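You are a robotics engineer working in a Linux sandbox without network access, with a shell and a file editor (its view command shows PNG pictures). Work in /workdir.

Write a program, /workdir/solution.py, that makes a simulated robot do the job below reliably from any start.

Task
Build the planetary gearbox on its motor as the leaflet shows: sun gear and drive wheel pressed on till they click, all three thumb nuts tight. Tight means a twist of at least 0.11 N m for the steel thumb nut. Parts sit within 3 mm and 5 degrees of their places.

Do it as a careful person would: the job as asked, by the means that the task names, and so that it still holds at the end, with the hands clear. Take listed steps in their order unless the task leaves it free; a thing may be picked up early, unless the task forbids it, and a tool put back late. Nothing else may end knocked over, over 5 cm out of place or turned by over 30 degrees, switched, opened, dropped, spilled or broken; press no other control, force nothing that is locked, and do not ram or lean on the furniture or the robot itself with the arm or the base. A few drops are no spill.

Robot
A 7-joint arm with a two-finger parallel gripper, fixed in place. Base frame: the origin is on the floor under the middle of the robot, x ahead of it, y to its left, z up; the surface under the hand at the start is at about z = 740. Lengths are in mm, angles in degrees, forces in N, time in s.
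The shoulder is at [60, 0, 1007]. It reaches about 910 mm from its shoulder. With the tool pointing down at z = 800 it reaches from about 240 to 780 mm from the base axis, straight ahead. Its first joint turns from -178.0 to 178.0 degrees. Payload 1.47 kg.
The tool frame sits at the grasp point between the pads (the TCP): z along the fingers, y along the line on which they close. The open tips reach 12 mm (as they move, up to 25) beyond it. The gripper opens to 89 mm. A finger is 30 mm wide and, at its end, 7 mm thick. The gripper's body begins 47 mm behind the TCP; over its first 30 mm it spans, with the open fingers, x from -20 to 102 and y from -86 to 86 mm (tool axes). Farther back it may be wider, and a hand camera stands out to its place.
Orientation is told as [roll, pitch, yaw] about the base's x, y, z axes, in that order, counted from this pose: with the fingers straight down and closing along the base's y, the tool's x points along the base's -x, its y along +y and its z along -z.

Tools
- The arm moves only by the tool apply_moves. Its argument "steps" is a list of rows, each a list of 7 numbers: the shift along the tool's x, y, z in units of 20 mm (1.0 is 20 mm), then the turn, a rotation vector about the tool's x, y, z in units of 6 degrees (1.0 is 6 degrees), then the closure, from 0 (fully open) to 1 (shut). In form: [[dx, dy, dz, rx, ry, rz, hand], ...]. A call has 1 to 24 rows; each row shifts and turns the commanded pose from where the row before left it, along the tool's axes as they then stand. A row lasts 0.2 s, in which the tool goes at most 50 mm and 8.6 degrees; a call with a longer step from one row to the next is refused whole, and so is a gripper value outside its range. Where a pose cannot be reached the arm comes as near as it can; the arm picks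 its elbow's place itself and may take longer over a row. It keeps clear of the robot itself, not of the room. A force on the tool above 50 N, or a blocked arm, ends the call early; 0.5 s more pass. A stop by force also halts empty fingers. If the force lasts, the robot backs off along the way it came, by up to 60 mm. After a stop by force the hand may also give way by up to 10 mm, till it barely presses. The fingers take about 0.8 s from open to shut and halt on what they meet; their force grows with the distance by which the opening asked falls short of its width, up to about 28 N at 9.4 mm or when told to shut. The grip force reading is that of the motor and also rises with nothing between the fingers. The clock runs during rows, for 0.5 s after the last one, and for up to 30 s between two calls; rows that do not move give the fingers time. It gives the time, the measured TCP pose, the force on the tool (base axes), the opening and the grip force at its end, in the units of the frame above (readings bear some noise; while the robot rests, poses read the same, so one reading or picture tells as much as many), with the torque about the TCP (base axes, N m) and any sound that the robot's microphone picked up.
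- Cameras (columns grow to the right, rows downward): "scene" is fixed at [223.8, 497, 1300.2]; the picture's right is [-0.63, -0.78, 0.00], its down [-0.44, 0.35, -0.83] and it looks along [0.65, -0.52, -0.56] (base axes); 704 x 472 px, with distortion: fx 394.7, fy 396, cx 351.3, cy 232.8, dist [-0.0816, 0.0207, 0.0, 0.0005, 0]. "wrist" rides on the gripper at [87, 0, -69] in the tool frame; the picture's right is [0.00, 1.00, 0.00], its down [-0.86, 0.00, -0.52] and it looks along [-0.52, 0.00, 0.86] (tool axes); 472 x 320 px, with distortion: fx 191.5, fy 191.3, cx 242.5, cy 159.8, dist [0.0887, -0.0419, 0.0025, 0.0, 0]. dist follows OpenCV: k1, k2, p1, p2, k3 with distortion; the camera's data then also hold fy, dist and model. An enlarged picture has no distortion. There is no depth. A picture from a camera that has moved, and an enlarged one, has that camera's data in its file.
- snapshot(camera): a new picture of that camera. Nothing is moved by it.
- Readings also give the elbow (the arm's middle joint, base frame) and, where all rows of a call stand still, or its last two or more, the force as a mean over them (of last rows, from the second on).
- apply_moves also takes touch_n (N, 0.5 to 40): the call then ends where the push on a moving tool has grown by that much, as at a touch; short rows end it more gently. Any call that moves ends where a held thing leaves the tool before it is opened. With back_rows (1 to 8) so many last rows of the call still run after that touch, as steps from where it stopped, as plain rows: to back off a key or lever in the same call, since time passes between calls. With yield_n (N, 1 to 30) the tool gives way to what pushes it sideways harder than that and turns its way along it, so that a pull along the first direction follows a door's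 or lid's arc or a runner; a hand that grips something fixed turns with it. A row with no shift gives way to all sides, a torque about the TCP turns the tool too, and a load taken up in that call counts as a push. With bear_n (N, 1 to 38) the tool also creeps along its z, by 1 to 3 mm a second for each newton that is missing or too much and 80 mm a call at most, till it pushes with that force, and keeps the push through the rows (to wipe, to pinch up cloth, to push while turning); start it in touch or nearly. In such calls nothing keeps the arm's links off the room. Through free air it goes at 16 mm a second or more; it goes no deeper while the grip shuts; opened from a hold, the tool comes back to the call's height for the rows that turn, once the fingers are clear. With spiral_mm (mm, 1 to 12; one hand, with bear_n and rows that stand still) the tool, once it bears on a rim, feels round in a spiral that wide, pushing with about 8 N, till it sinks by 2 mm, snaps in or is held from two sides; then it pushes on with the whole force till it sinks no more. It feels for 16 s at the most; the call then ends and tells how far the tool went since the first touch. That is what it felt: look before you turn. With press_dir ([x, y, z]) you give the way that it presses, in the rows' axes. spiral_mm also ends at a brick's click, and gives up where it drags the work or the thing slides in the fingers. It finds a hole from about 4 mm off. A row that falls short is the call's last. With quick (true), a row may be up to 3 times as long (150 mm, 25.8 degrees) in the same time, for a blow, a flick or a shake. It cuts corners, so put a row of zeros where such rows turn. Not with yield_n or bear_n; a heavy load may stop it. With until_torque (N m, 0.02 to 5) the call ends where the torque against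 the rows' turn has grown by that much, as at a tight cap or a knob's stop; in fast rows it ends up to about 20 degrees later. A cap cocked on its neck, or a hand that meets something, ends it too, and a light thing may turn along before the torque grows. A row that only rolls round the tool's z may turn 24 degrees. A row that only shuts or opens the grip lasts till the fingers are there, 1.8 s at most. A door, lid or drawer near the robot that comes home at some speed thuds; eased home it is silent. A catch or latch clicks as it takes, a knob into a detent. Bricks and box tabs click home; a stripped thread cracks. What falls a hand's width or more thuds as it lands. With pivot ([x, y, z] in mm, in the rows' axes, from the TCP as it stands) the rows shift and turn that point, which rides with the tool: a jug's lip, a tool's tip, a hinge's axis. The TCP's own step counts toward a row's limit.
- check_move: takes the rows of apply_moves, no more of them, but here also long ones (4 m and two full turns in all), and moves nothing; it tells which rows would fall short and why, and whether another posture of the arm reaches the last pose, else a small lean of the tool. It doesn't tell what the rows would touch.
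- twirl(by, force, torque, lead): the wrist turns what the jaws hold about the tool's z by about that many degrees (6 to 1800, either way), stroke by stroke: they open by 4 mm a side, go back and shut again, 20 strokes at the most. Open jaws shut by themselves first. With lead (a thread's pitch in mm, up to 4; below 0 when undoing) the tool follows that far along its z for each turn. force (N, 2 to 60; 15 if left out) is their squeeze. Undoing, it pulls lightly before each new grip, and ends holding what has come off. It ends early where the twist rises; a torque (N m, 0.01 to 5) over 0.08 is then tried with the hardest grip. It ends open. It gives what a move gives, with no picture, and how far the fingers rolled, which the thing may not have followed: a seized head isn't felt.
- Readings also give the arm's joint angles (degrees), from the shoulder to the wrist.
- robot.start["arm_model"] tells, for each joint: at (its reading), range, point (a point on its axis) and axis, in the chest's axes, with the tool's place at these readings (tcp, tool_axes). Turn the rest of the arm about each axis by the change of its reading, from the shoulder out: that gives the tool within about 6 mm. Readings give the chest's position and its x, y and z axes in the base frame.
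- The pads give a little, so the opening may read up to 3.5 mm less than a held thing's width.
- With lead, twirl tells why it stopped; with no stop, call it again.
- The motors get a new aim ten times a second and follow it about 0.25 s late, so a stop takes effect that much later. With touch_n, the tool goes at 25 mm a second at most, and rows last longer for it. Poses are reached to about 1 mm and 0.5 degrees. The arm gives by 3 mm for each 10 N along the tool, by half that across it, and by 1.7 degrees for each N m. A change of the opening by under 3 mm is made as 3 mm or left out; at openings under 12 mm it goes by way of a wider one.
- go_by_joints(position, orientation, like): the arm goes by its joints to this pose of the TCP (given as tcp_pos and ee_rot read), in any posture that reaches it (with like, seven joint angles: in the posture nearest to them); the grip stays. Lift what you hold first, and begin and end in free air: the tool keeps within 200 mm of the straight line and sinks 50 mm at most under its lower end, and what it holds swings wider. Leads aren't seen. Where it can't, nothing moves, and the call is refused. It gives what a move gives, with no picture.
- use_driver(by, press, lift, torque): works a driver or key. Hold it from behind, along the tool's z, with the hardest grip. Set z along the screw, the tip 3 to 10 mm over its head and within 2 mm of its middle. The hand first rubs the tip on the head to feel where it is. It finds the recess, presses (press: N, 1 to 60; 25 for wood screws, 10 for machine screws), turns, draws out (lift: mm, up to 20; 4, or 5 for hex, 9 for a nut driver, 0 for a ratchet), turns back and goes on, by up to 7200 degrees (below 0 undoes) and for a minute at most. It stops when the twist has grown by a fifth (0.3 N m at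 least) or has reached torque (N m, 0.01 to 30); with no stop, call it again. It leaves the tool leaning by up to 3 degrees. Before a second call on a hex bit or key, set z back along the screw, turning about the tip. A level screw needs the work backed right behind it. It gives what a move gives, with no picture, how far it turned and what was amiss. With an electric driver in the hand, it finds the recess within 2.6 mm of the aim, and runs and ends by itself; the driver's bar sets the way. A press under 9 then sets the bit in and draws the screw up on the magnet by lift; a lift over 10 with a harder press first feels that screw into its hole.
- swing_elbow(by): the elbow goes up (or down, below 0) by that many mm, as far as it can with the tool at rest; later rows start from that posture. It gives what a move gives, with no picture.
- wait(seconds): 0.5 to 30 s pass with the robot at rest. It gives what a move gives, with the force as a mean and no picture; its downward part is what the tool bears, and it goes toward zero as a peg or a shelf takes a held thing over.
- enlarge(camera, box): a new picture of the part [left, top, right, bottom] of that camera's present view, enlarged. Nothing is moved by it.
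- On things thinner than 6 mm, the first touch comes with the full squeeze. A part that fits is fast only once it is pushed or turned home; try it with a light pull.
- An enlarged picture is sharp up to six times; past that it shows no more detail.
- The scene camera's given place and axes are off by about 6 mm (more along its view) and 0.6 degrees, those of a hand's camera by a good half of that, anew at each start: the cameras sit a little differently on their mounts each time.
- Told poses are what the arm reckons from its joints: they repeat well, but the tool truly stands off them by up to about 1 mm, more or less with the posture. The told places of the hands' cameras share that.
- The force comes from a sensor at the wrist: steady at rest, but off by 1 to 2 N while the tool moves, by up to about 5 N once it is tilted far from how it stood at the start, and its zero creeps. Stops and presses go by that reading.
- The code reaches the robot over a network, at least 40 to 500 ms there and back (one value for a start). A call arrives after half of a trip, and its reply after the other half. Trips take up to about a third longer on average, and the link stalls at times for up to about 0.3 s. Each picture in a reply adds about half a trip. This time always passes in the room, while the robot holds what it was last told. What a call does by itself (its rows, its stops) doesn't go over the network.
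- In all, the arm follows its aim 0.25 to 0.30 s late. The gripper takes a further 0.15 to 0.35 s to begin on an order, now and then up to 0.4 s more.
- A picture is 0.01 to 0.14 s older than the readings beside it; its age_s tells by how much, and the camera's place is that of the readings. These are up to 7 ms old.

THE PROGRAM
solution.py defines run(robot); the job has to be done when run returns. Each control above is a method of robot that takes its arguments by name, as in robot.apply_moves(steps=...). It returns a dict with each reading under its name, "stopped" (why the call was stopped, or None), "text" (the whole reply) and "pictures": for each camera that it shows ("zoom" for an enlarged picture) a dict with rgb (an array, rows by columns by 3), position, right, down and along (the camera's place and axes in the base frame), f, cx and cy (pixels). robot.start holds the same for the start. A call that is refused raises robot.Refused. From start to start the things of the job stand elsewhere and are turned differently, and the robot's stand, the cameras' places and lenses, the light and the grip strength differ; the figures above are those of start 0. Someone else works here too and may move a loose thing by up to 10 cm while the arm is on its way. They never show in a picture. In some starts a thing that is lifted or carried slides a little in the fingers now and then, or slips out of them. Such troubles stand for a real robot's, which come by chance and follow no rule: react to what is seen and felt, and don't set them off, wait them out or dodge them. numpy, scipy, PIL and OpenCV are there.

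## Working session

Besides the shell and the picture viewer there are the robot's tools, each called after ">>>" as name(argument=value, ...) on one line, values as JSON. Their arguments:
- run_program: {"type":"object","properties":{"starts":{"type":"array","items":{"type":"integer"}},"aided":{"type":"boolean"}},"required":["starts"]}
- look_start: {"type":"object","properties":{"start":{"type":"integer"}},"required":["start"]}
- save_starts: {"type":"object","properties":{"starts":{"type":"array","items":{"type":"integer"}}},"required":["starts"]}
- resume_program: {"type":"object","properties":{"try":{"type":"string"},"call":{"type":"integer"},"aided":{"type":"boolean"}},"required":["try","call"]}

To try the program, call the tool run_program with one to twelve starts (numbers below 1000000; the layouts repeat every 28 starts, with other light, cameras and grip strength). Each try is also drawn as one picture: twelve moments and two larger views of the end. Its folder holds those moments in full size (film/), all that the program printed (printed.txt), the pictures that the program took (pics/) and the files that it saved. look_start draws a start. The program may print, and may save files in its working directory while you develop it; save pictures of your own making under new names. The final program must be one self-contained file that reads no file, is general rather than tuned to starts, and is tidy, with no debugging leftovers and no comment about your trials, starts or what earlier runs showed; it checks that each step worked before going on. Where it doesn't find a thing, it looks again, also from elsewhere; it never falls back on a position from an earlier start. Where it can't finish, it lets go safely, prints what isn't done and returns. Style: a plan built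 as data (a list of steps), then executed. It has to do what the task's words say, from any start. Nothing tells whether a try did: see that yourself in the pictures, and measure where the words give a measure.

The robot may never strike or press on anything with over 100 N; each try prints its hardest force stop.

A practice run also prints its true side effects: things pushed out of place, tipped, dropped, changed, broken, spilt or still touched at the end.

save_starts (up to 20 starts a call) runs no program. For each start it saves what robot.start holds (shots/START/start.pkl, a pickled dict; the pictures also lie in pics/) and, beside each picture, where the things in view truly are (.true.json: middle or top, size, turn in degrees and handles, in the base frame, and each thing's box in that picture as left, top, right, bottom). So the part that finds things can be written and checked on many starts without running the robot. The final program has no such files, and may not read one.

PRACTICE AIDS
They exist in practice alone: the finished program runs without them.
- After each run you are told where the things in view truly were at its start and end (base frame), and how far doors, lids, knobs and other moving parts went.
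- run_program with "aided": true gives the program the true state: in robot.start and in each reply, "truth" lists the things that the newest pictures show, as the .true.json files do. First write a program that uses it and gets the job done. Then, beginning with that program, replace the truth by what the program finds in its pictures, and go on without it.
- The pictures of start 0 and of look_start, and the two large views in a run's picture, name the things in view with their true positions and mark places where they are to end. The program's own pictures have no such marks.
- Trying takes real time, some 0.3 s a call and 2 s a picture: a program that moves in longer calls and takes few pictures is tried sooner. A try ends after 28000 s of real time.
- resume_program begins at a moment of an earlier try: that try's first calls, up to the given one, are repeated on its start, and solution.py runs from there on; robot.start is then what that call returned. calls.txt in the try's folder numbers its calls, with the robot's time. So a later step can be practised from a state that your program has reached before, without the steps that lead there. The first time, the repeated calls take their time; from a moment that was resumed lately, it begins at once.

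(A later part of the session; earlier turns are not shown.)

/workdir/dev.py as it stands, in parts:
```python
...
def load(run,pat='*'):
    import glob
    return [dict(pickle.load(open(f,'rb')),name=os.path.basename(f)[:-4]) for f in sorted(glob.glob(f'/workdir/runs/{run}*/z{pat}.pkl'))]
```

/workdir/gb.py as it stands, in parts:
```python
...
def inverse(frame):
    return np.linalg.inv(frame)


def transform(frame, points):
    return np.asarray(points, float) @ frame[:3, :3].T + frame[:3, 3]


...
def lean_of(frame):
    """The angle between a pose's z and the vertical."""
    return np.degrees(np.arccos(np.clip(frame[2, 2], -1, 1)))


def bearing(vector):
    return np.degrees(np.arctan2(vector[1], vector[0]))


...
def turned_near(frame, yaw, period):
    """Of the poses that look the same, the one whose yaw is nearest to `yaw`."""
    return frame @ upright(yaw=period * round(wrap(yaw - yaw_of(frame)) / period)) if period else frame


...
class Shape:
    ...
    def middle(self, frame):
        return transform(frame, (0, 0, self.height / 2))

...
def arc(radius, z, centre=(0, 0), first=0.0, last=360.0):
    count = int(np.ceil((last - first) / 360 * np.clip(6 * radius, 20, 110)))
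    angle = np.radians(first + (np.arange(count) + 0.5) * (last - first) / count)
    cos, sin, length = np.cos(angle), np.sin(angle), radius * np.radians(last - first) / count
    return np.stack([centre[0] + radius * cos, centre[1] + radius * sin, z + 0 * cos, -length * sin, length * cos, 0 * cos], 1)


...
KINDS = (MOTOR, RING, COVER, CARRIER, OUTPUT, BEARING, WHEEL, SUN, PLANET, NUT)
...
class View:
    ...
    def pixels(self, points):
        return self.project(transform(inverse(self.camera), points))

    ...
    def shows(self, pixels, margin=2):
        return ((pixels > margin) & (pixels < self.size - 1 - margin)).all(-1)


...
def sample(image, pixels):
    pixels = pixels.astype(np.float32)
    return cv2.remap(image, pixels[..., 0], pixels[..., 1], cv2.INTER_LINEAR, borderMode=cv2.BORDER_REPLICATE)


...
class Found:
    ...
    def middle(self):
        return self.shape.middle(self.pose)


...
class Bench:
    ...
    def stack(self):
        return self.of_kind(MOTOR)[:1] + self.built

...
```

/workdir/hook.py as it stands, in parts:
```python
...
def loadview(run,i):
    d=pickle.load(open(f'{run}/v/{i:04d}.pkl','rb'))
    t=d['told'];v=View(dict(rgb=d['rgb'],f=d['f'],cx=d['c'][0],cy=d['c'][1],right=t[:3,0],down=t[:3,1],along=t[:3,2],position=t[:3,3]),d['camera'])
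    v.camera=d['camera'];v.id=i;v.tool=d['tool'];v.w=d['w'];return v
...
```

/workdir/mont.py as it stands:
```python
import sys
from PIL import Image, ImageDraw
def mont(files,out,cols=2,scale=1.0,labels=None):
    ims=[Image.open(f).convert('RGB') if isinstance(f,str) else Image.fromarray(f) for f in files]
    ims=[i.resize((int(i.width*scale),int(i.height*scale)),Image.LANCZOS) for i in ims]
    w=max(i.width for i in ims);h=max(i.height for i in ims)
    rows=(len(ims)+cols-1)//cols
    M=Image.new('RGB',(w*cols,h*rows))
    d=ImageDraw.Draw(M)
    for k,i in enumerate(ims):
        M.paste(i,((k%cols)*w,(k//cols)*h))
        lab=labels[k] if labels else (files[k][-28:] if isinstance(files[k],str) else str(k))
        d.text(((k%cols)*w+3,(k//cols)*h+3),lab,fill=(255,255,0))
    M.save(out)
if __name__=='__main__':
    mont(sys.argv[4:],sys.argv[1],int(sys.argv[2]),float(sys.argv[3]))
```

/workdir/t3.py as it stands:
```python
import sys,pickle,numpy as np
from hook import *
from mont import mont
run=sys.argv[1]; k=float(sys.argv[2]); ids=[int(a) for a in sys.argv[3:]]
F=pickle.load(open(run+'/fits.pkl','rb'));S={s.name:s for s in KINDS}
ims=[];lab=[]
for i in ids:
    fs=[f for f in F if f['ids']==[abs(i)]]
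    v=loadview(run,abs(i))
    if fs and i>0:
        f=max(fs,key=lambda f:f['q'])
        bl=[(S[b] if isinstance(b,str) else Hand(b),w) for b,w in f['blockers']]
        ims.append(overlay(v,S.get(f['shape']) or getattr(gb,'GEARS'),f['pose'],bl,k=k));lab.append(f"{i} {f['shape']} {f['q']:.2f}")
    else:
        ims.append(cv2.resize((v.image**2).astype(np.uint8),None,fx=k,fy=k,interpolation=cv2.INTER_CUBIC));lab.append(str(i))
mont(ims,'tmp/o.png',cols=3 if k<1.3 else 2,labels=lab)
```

```bash
cd /workdir; grep "^#10[6-9] \|^#11[0-2] " runs/026_start214/log.txt | cut -c1-420;  grep -A400 "^STEP 1 " runs/025_start214/log.txt | cut -c1-150 | sed -n 9,22p; grep -n "^#2[0-9][0-9] \|GRASP" runs/026_start214/log.txt | tail -5 | cut -c1-200; python3 t3.py runs/026_start214 1.4 104 105 -121 -122 -123 -124
```

```text
#106 t112 mv5  P[658.6 -50.2 835.7] R[0.2 0.1 -179.9] F[-0.4 -0.5 -0.2] T[0.07 -0.05 0.01] w17.2 g26.9 J3 -1  
#107 t115 mv13 {'touch_n': 5} P[658.5 -50.3 827.6] R[0.2 0.0 -179.9] F[-0.6 0.2 0.2] T[0.00 -0.02 0.00] w17.2 g27.1 J3 -1 STOP row 9: touch 
#108 t132 mv6 {'bear_n': 8, 'spiral_mm': 2.5} P[660.0 -49.5 817.1] R[0.7 0.0 -179.5] F[-0.7 -0.6 7.7] T[-0.09 0.10 0.06] w17.2 g26.5 J3 -1  {'the tool went since the first touch': [1.3, 0.6, -2.6]}
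#109 t134 mv2  P[660.0 -49.5 817.3] R[0.7 0.0 -179.5] F[-0.4 -0.0 0.3] T[0.00 -0.04 0.01] w22.2 g0.2 J3 -1  
#110 t136 mv3  P[657.5 -46.2 823.9] R[0.8 -0.4 -179.6] F[0.0 -3.6 -0.7] T[-0.04 -0.07 0.05] w22.6 g2.3 J3 -1  
#111 t137 mv1  P[658.1 -49.5 823.6] R[0.7 -0.3 -179.8] F[-0.5 -5.2 0.1] T[-0.12 -0.04 0.07] w16.8 g21.7 J3 -1  
#112 t138 mv3  P[657.6 -47.3 840.4] R[-0.2 0.1 -179.7] F[-0.6 -0.1 0.0] T[0.00 -0.08 0.00] w16.8 g21.3 J3 -0  
   fit sun gear v[86] [569.95 -35.77 739.92] yaw 0.9 lean 0 q 0.89 n 146 d[0.21 0.17 -0.00] -0.8
GRIP sun gear [-11.72 0.00 27.16] q 0.89 true [0.1 0.8 -0.2] tilt 0
#87 t100 mv24  P[653.5 -50.2 868.1] R[-0.2 -0.3 172.8] F[-0.5 -0.2 0.1] T[0.01 -0.06 0.01] w17.2 g27.0 J3 -4  
#88 t101 mv3  P[658.2 -49.7 868.1] R[0.2 0.0 -179.3] F[-0.2 -0.3 -0.2] T[0.03 -0.02 0.01] w17.2 g27.0 J3 -2  
   fit sun gear v[89] [646.18 -50.00 840.68] yaw 150.3 lean 0 q 0.96 n 146 d[0.02 -0.13 -0.00] 0.5
HELD sun gear [-11.71 0.14 27.16] q 0.96 true [0.5 0.1 0.1] tilt 0
   fit motor v[90] [646.60 -50.09 787.72] yaw -0.2 lean 0 q 0.81 n 255 d[-0.30 0.15 0.00] -0.1
#91 t103 mv5  P[658.8 -50.3 835.7] R[0.7 -0.2 -179.9] F[-0.5 -0.3 0.1] T[0.04 -0.07 0.01] w17.2 g26.7 J3 -3  
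#92 t107 mv13 {'touch_n': 5} P[658.9 -49.8 820.6] R[0.7 -0.3 -179.8] F[-0.7 -0.2 0.5] T[0.04 -0.04 0.01] w17.2 g27.1 J3 -2 STOP row 13: touch 
GAP sun gear 1.28
#93 t108 mv2  P[658.9 -49.8 820.6] R[0.7 -0.3 -179.9] F[-0.3 -0.2 0.1] T[0.05 -0.04 0.01] w22.2 g0.1 J3 -3  
#94 t109 mv3  P[659.1 -50.0 835.4] R[0.7 -0.2 -179.8] F[-0.1 -0.1 0.2] T[0.00 -0.01 0.00] w22.2 g0.1 J3 -3  
#95 t110 mv1  P[659.2 -50.1 835.5] R[0.7 -0.2 -179.9] F[-0.2 -0.0 0.1] T[0.00 -0.01 0.00] w6.6 g0.0 J3 -3  
#96 t111 mv2  P[656.5 -49.9 840.5] R[0.0 0.0 -179.8] F[-0.2 0.1 0.6] T[-0.02 -0.01 0.01] w6.6 g0.1 J3 -2  
236:#217 t314 mv19  P[895.4 -24.0 815.2] R[0.2 54.7 -167.7] F[-0.7 0.3 0.4] T[-0.03 0.04 -0.03] w21.8 g0.1 J3 27  
239:GRASP sun gear False tilt 48 swing 0 wrist 0
240:#219 t323 mv8  P[895.3 -26.3 999.0] R[0.2 54.7 -167.8] F[0.0 0.3 0.1] T[-0.02 0.06 -0.02] w21.8 g0.1 J3 17  
241:#220 t325 go_by_joints  P[540.0 -13.9 1000.5] R[0.2 0.2 178.6] F[-0.1 0.2 0.5] T[-0.04 0.01 0.01] w21.8 g0.1 J3 3  
242:#221 t329 mv18  P[914.0 -9.3 851.8] R[-0.3 48.1 179.3] F[-1.4 -0.3 1.0] T[0.01 0.05 0.00] w21.4 g0.0 J3 0 STOP row 18: the force on the tool passed its limit at 50 N (the readings are from after t
```

View /workdir/tmp/o.png

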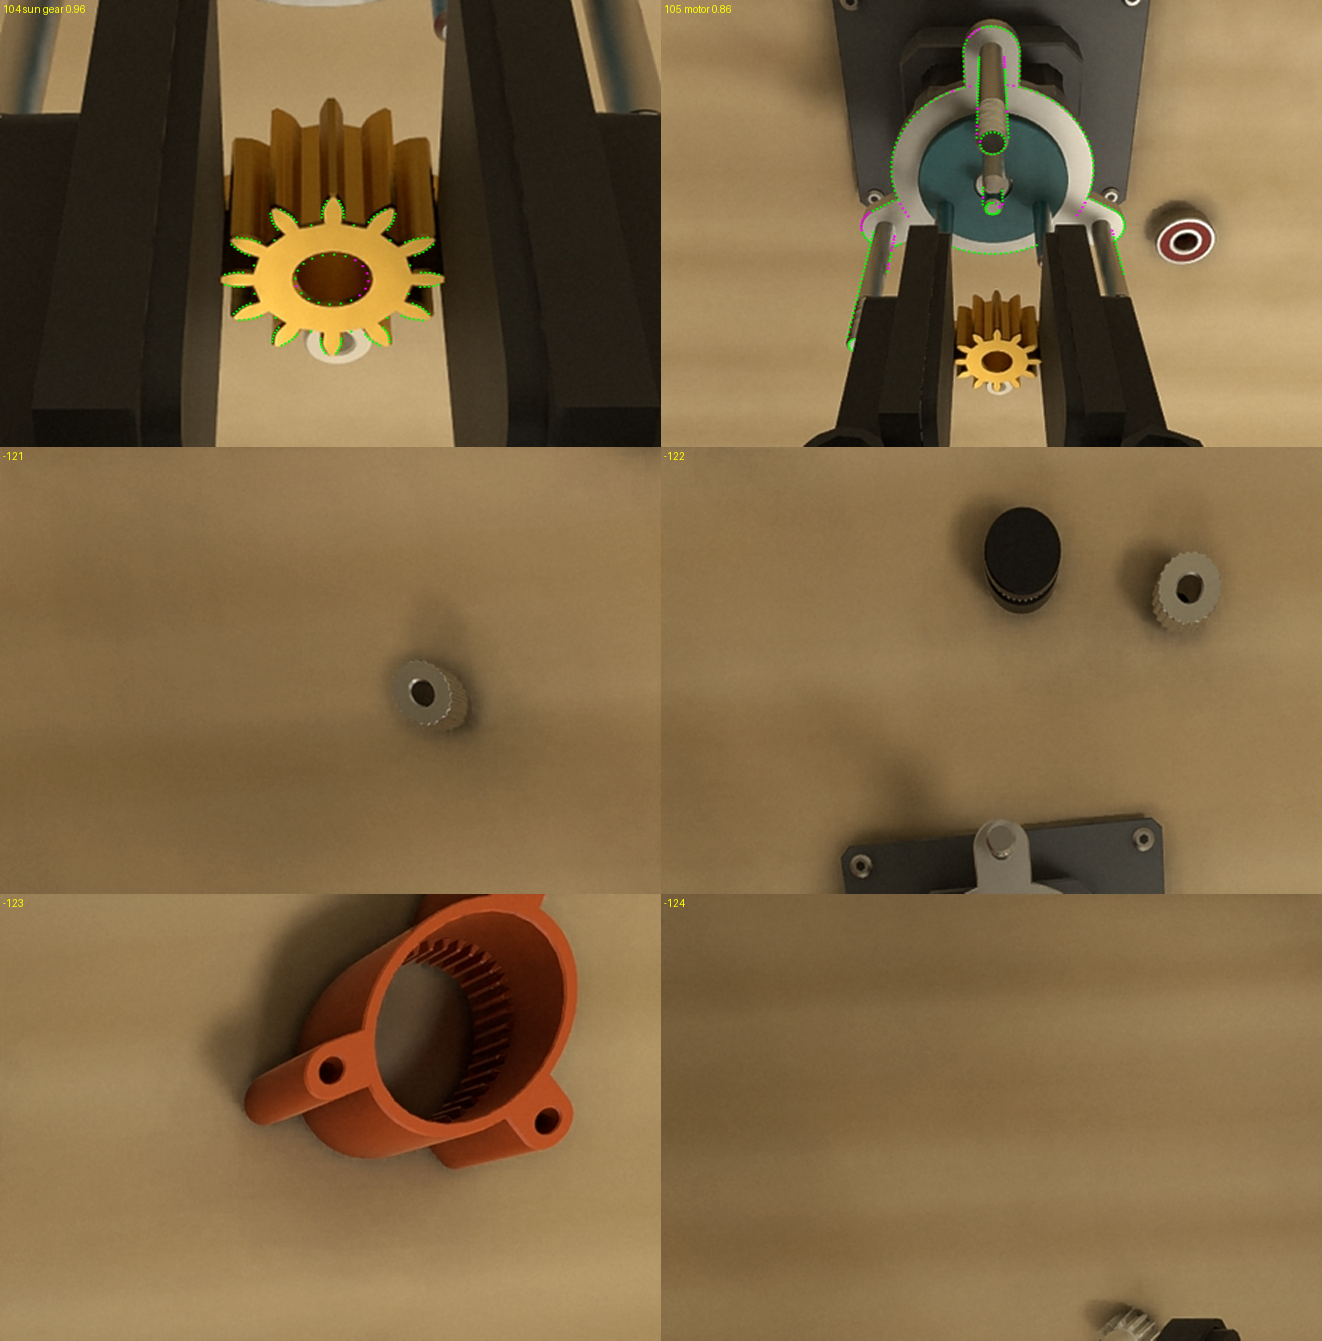

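```bash
cd /workdir; cat > t19.py <<'EOF'
import glob,re,sys,pickle,collections,os
from hook import *
S={s.name:s for s in KINDS}
def chroma(c):
    c=2*np.log(c+1);return np.stack([c[...,0]-c[...,1],c[...,1]-c[...,2]],-1)
rows=[]
for d in sorted(glob.glob('runs/02[0-6]_*')):
    if not os.path.exists(d+'/fits.pkl'): continue
    F=pickle.load(open(d+'/fits.pkl','rb'));st=int(d.split('start')[1])
    ids=sorted(int(os.path.basename(p)[:4]) for p in glob.glob(d+'/v/*.pkl'))[:6]
    if not ids: continue
    wood=np.median(np.vstack([chroma(loadview(d,i).smooth[::8,::8]).reshape(-1,2) for i in ids]),0)
    m=[l for l in open(d+'/log.txt') if l.startswith('THING motor')]
    if not m: continue
    mot=[f for f in F if f['shape']=='motor' and f['q']>0.6][-1]['pose']
    mot=turned_near(mot,bearing(mot[:2,3]-(60,0)),120)
    for f in F:
        if f['tag']!='search' or f['q']<0.45 or f['shape']=='motor' or f['pose'][2,3]>775: continue
        v=loadview(d,f['ids'][0]);sh=S[f['shape']];mid=sh.middle(f['pose'])
        px=v.pixels(arc(sh.radius+14,0)[:,:3]+(*mid[:2],740));px=px[v.shows(px)]
        if len(px)<5: continue
        c=chroma(sample(v.smooth,px[None])[0])-wood
        rows.append((d[5:],f['ids'][0],f['shape'],f['q'],*transform(inverse(mot),mid)[:2],lean_of(f['pose']),c,wood))
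pickle.dump(rows,open('tmp/chroma.pkl','wb'));print(len(rows))
EOF
python3 t19.py; cat > tmp/a3.py <<'EOF'
import pickle,numpy as np
R=pickle.load(open('tmp/chroma.pkl','rb'))
print('wood',np.array([r[8] for r in R]).min(0),np.array([r[8] for r in R]).max(0))
w=np.array([np.percentile(r[7].sum(1),70) for r in R]);dep=np.array([r[4] for r in R])
print(np.histogram(w,np.arange(-0.8,0.6,0.1)))
for r,x in zip(R,w):
    if x<-0.15 or r[4]>235: print(r[0],r[1],r[2][:8],'q%.2f depth %.0f side %.0f lean %.0f'%r[3:7],'w70 %.2f w50 %.2f'%(x,np.median(r[7].sum(1))),'share %.2f'%(np.abs(r[7]).max(1)<0.15).mean())
EOF
python3 tmp/a3.py | head -90
```

```text
2530
wood [0.0325067  0.18930387] [0.27195144 0.4211161 ]
(array([   0,    0,    0,    0,    1,   32,    6,  457, 1713,  237,   33,
         11,    6]), array([-8.00000000e-01, -7.00000000e-01, -6.00000000e-01, -5.00000000e-01,
       -4.00000000e-01, -3.00000000e-01, -2.00000000e-01, -1.00000000e-01,
       -2.22044605e-16,  1.00000000e-01,  2.00000000e-01,  3.00000000e-01,
        4.00000000e-01,  5.00000000e-01]))
020_start168 41 steel th q0.46 depth 313 side -251 lean 0 w70 -0.23 w50 -0.25 share 0.15
020_start174 35 steel th q0.47 depth 242 side -125 lean 0 w70 -0.24 w50 -0.25 share 0.04
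020_start174 36 steel th q0.48 depth 243 side -176 lean 0 w70 -0.24 w50 -0.25 share 0.05
020_start177 33 drive wh q0.46 depth 307 side 14 lean 0 w70 -0.26 w50 -0.27 share 0.06
021_start181 272 planet g q0.52 depth 236 side 1 lean 90 w70 0.02 w50 -0.25 share 0.35
021_start181 305 planet g q0.51 depth 244 side 2 lean 90 w70 -0.01 w50 -0.25 share 0.35
021_start181 339 planet g q0.49 depth 254 side -17 lean 90 w70 -0.24 w50 -0.25 share 0.21
021_start181 341 planet g q0.48 depth 256 side -7 lean 90 w70 -0.03 w50 -0.08 share 0.95
021_start181 343 planet g q0.50 depth 253 side -18 lean 90 w70 -0.02 w50 -0.07 share 0.94
021_start181 345 planet g q0.46 depth 255 side -18 lean 90 w70 -0.02 w50 -0.03 share 0.93
021_start184 56 output b q0.74 depth 238 side -213 lean 0 w70 0.05 w50 0.04 share 1.00
021_start186 371 sun gear q0.58 depth 262 side 29 lean 90 w70 -0.23 w50 -0.24 share 0.06
023_start192 35 output b q0.52 depth 353 side -82 lean 0 w70 -0.24 w50 -0.25 share 0.00
023_start192 311 sun gear q0.56 depth 192 side 49 lean 90 w70 -0.25 w50 -0.25 share 0.08
023_start192 363 sun gear q0.48 depth 229 side 55 lean 90 w70 -0.22 w50 -0.24 share 0.11
023_start192 364 sun gear q0.59 depth 232 side -58 lean 90 w70 -0.25 w50 -0.25 share 0.08
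023_start192 644 sun gear q0.48 depth 261 side 49 lean 90 w70 -0.24 w50 -0.24 share 0.15
023_start197 682 drive wh q0.49 depth 248 side -14 lean 0 w70 -0.22 w50 -0.24 share 0.39
023_start197 699 drive wh q0.46 depth 249 side -14 lean 0 w70 -0.22 w50 -0.24 share 0.34
023_start197 716 drive wh q0.45 depth 249 side -14 lean 0 w70 -0.23 w50 -0.24 share 0.31
023_start197 851 drive wh q0.47 depth 253 side -14 lean 0 w70 -0.23 w50 -0.23 share 0.21
023_start198 21 steel th q0.49 depth -16 side 25 lean 0 w70 -0.30 w50 -0.33 share 0.05
024_start200 43 drive wh q0.48 depth 282 side -34 lean 0 w70 -0.26 w50 -0.26 share 0.05
024_start200 43 drive wh q0.48 depth 282 side -34 lean 0 w70 -0.26 w50 -0.26 share 0.05
024_start204 43 drive wh q0.46 depth 305 side -4 lean 0 w70 -0.24 w50 -0.25 share 0.06
025_start212 38 output b q0.54 depth 238 side -222 lean 0 w70 0.04 w50 0.03 share 1.00
025_start212 41 drive wh q0.45 depth 294 side 129 lean 0 w70 -0.26 w50 -0.27 share 0.01
025_start212 218 output b q0.84 depth 237 side -217 lean 0 w70 0.02 w50 -0.01 share 1.00
025_start214 158 planet g q0.46 depth -15 side 30 lean 90 w70 -0.16 w50 -0.23 share 0.48
025_start217 37 drive wh q0.50 depth 294 side 33 lean 0 w70 -0.25 w50 -0.26 share 0.06
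025_start218 37 drive wh q0.46 depth 251 side -112 lean 0 w70 -0.06 w50 -0.06 share 1.00
025_start220 39 output b q0.58 depth 327 side -158 lean 0 w70 -0.25 w50 -0.25 share 0.01
025_start220 42 steel th q0.54 depth 333 side -3 lean 0 w70 -0.21 w50 -0.26 share 0.29
025_start221 59 steel th q0.59 depth -22 side 27 lean 0 w70 -0.22 w50 -0.31 share 0.27
025_start221 468 planet g q0.53 depth -14 side 34 lean 90 w70 -0.17 w50 -0.24 share 0.40
026_start214 52 steel th q0.54 depth 313 side 48 lean 0 w70 -0.19 w50 -0.23 share 0.26
026_start214 215 sun gear q0.59 depth 260 side 28 lean 90 w70 -0.23 w50 -0.24 share 0.04
026_start214 218 sun gear q0.78 depth 275 side 41 lean 90 w70 0.04 w50 -0.10 share 0.85
026_start216 604 planet g q0.56 depth -10 side -28 lean 90 w70 -0.18 w50 -0.27 share 0.25
026_start217 38 drive wh q0.49 depth 294 side 33 lean 0 w70 -0.26 w50 -0.26 share 0.06
026_start217 38 drive wh q0.47 depth 294 side 33 lean 0 w70 -0.26 w50 -0.26 share 0.06
026_start218 38 drive wh q0.48 depth 252 side -113 lean 0 w70 -0.06 w50 -0.06 share 1.00
026_start218 38 drive wh q0.48 depth 252 side -113 lean 0 w70 -0.06 w50 -0.06 share 1.00
026_start221 38 output b q0.47 depth 422 side -37 lean 0 w70 -0.24 w50 -0.25 share 0.00
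026_start221 59 steel th q0.56 depth -22 side 26 lean 0 w70 -0.22 w50 -0.30 share 0.26
026_start224 36 drive wh q0.45 depth 306 side -49 lean 0 w70 -0.24 w50 -0.25 share 0.05
026_start225 41 steel th q0.48 depth 365 side -10 lean 0 w70 -0.24 w50 -0.25 share 0.17
026_start225 59 steel th q0.68 depth -22 side 22 lean 0 w70 -0.32 w50 -0.34 share 0.08
026_start226 23 steel th q0.46 depth -21 side -23 lean 0 w70 -0.20 w50 -0.22 share 0.40
026_start226 43 steel th q0.55 depth 313 side -99 lean 0 w70 -0.25 w50 -0.26 share 0.15
```

```bash
cd /workdir && ls && wc -l src/*.py && cat build.sh && cat src/a_head.py
```

```text
__pycache__
build.sh
crop.py
dev.py
dev_force.py
dev_run.py
dev_topple.py
ed.py
gb.py
hook.py
m1.py
m2.py
m3.py
meas.py
mont.py
pics
resume.py
runs
shots
solution.py
src
start0
summ.py
t1.py
t10.py
t11.py
t12.py
t13.py
t14.py
t15.py
t16.py
t17.py
t18.py
t19.py
t2.py
t3.py
t4.py
t5.py
t6.py
t7.py
t8.py
t9.py
tmp
topple.py
  102 src/a_head.py
  241 src/b_shapes.py
  402 src/c_vision.py
  148 src/d_arm.py
  267 src/e_bench.py
   47 src/f_plan.py
  583 src/g_build.py
 1790 total
#!/bin/bash
cd /workdir; cat src/[a-z]_*.py > gb.py
"""Builds the planetary gearbox on its motor, in the order of the leaflet.

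Lengths are in mm, angles in degrees, forces in N.  A pose is a 4 x 4 matrix.  Parts are found by fitting
their outlines to enlarged pictures of the wrist camera.
"""
from contextlib import suppress
from dataclasses import dataclass, field, replace
from functools import cache, cached_property
from itertools import chain, product, takewhile
from typing import NamedTuple

import cv2
import numpy as np
from scipy.optimize import least_squares
from scipy.spatial.transform import Rotation


class Trouble(Exception):
    """A step did not work."""


class Dropped(Exception):
    """The held part has left the fingers."""


# ---------------------------------------------------------------------------------------------- geometry

def pose(position=(0, 0, 0), turn=(0, 0, 0)):
    """The pose at a position, turned by a rotation vector."""
    matrix = np.eye(4)
    matrix[:3, :3] = Rotation.from_rotvec(turn, degrees=True).as_matrix()
    matrix[:3, 3] = position
    return matrix


def upright(position=(0, 0, 0), yaw=0.0):
    return pose(position, (0, 0, yaw))


def shifted(frame, shift):
    """The pose moved along the base's axes."""
    return pose(shift) @ frame


def raised(frame, by):
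    return shifted(frame, (0, 0, by))


def inverse(frame):
    return np.linalg.inv(frame)


def transform(frame, points):
    return np.asarray(points, float) @ frame[:3, :3].T + frame[:3, 3]


def unit(vectors):
    return vectors / (np.linalg.norm(vectors, axis=-1, keepdims=True) + 1e-12)


def turn_of(frame):
    return Rotation.from_matrix(frame[:3, :3]).as_rotvec(degrees=True)


def yaw_of(frame):
    return bearing(frame[:2, 0])


def lean_of(frame):
    """The angle between a pose's z and the vertical."""
    return np.degrees(np.arccos(np.clip(frame[2, 2], -1, 1)))


def bearing(vector):
    return np.degrees(np.arctan2(vector[1], vector[0]))


def polar(radius, angle, z=0.0):
    return np.array([radius * np.cos(np.radians(angle)), radius * np.sin(np.radians(angle)), z])


def wrap(angle, period=360.0):
    return (angle + period / 2) % period - period / 2


def turned_near(frame, yaw, period):
    """Of the poses that look the same, the one whose yaw is nearest to `yaw`."""
    return frame @ upright(yaw=period * round(wrap(yaw - yaw_of(frame)) / period)) if period else frame


def apart(a, b):
    """The level distance between two poses."""
    return np.linalg.norm(a[:2, 3] - b[:2, 3])


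def tool_pose(position, heading, tilt=0.0):
    """Fingers down, the camera's side toward `heading`, the finger tips swung that way by `tilt`."""
    return upright(position, heading) @ pose(turn=(0, -tilt, 0)) @ pose(turn=(180, 0, 0))


def tilt_of(tool):
    return np.degrees(np.arcsin(np.clip(tool[2, 0], -1, 1)))
```

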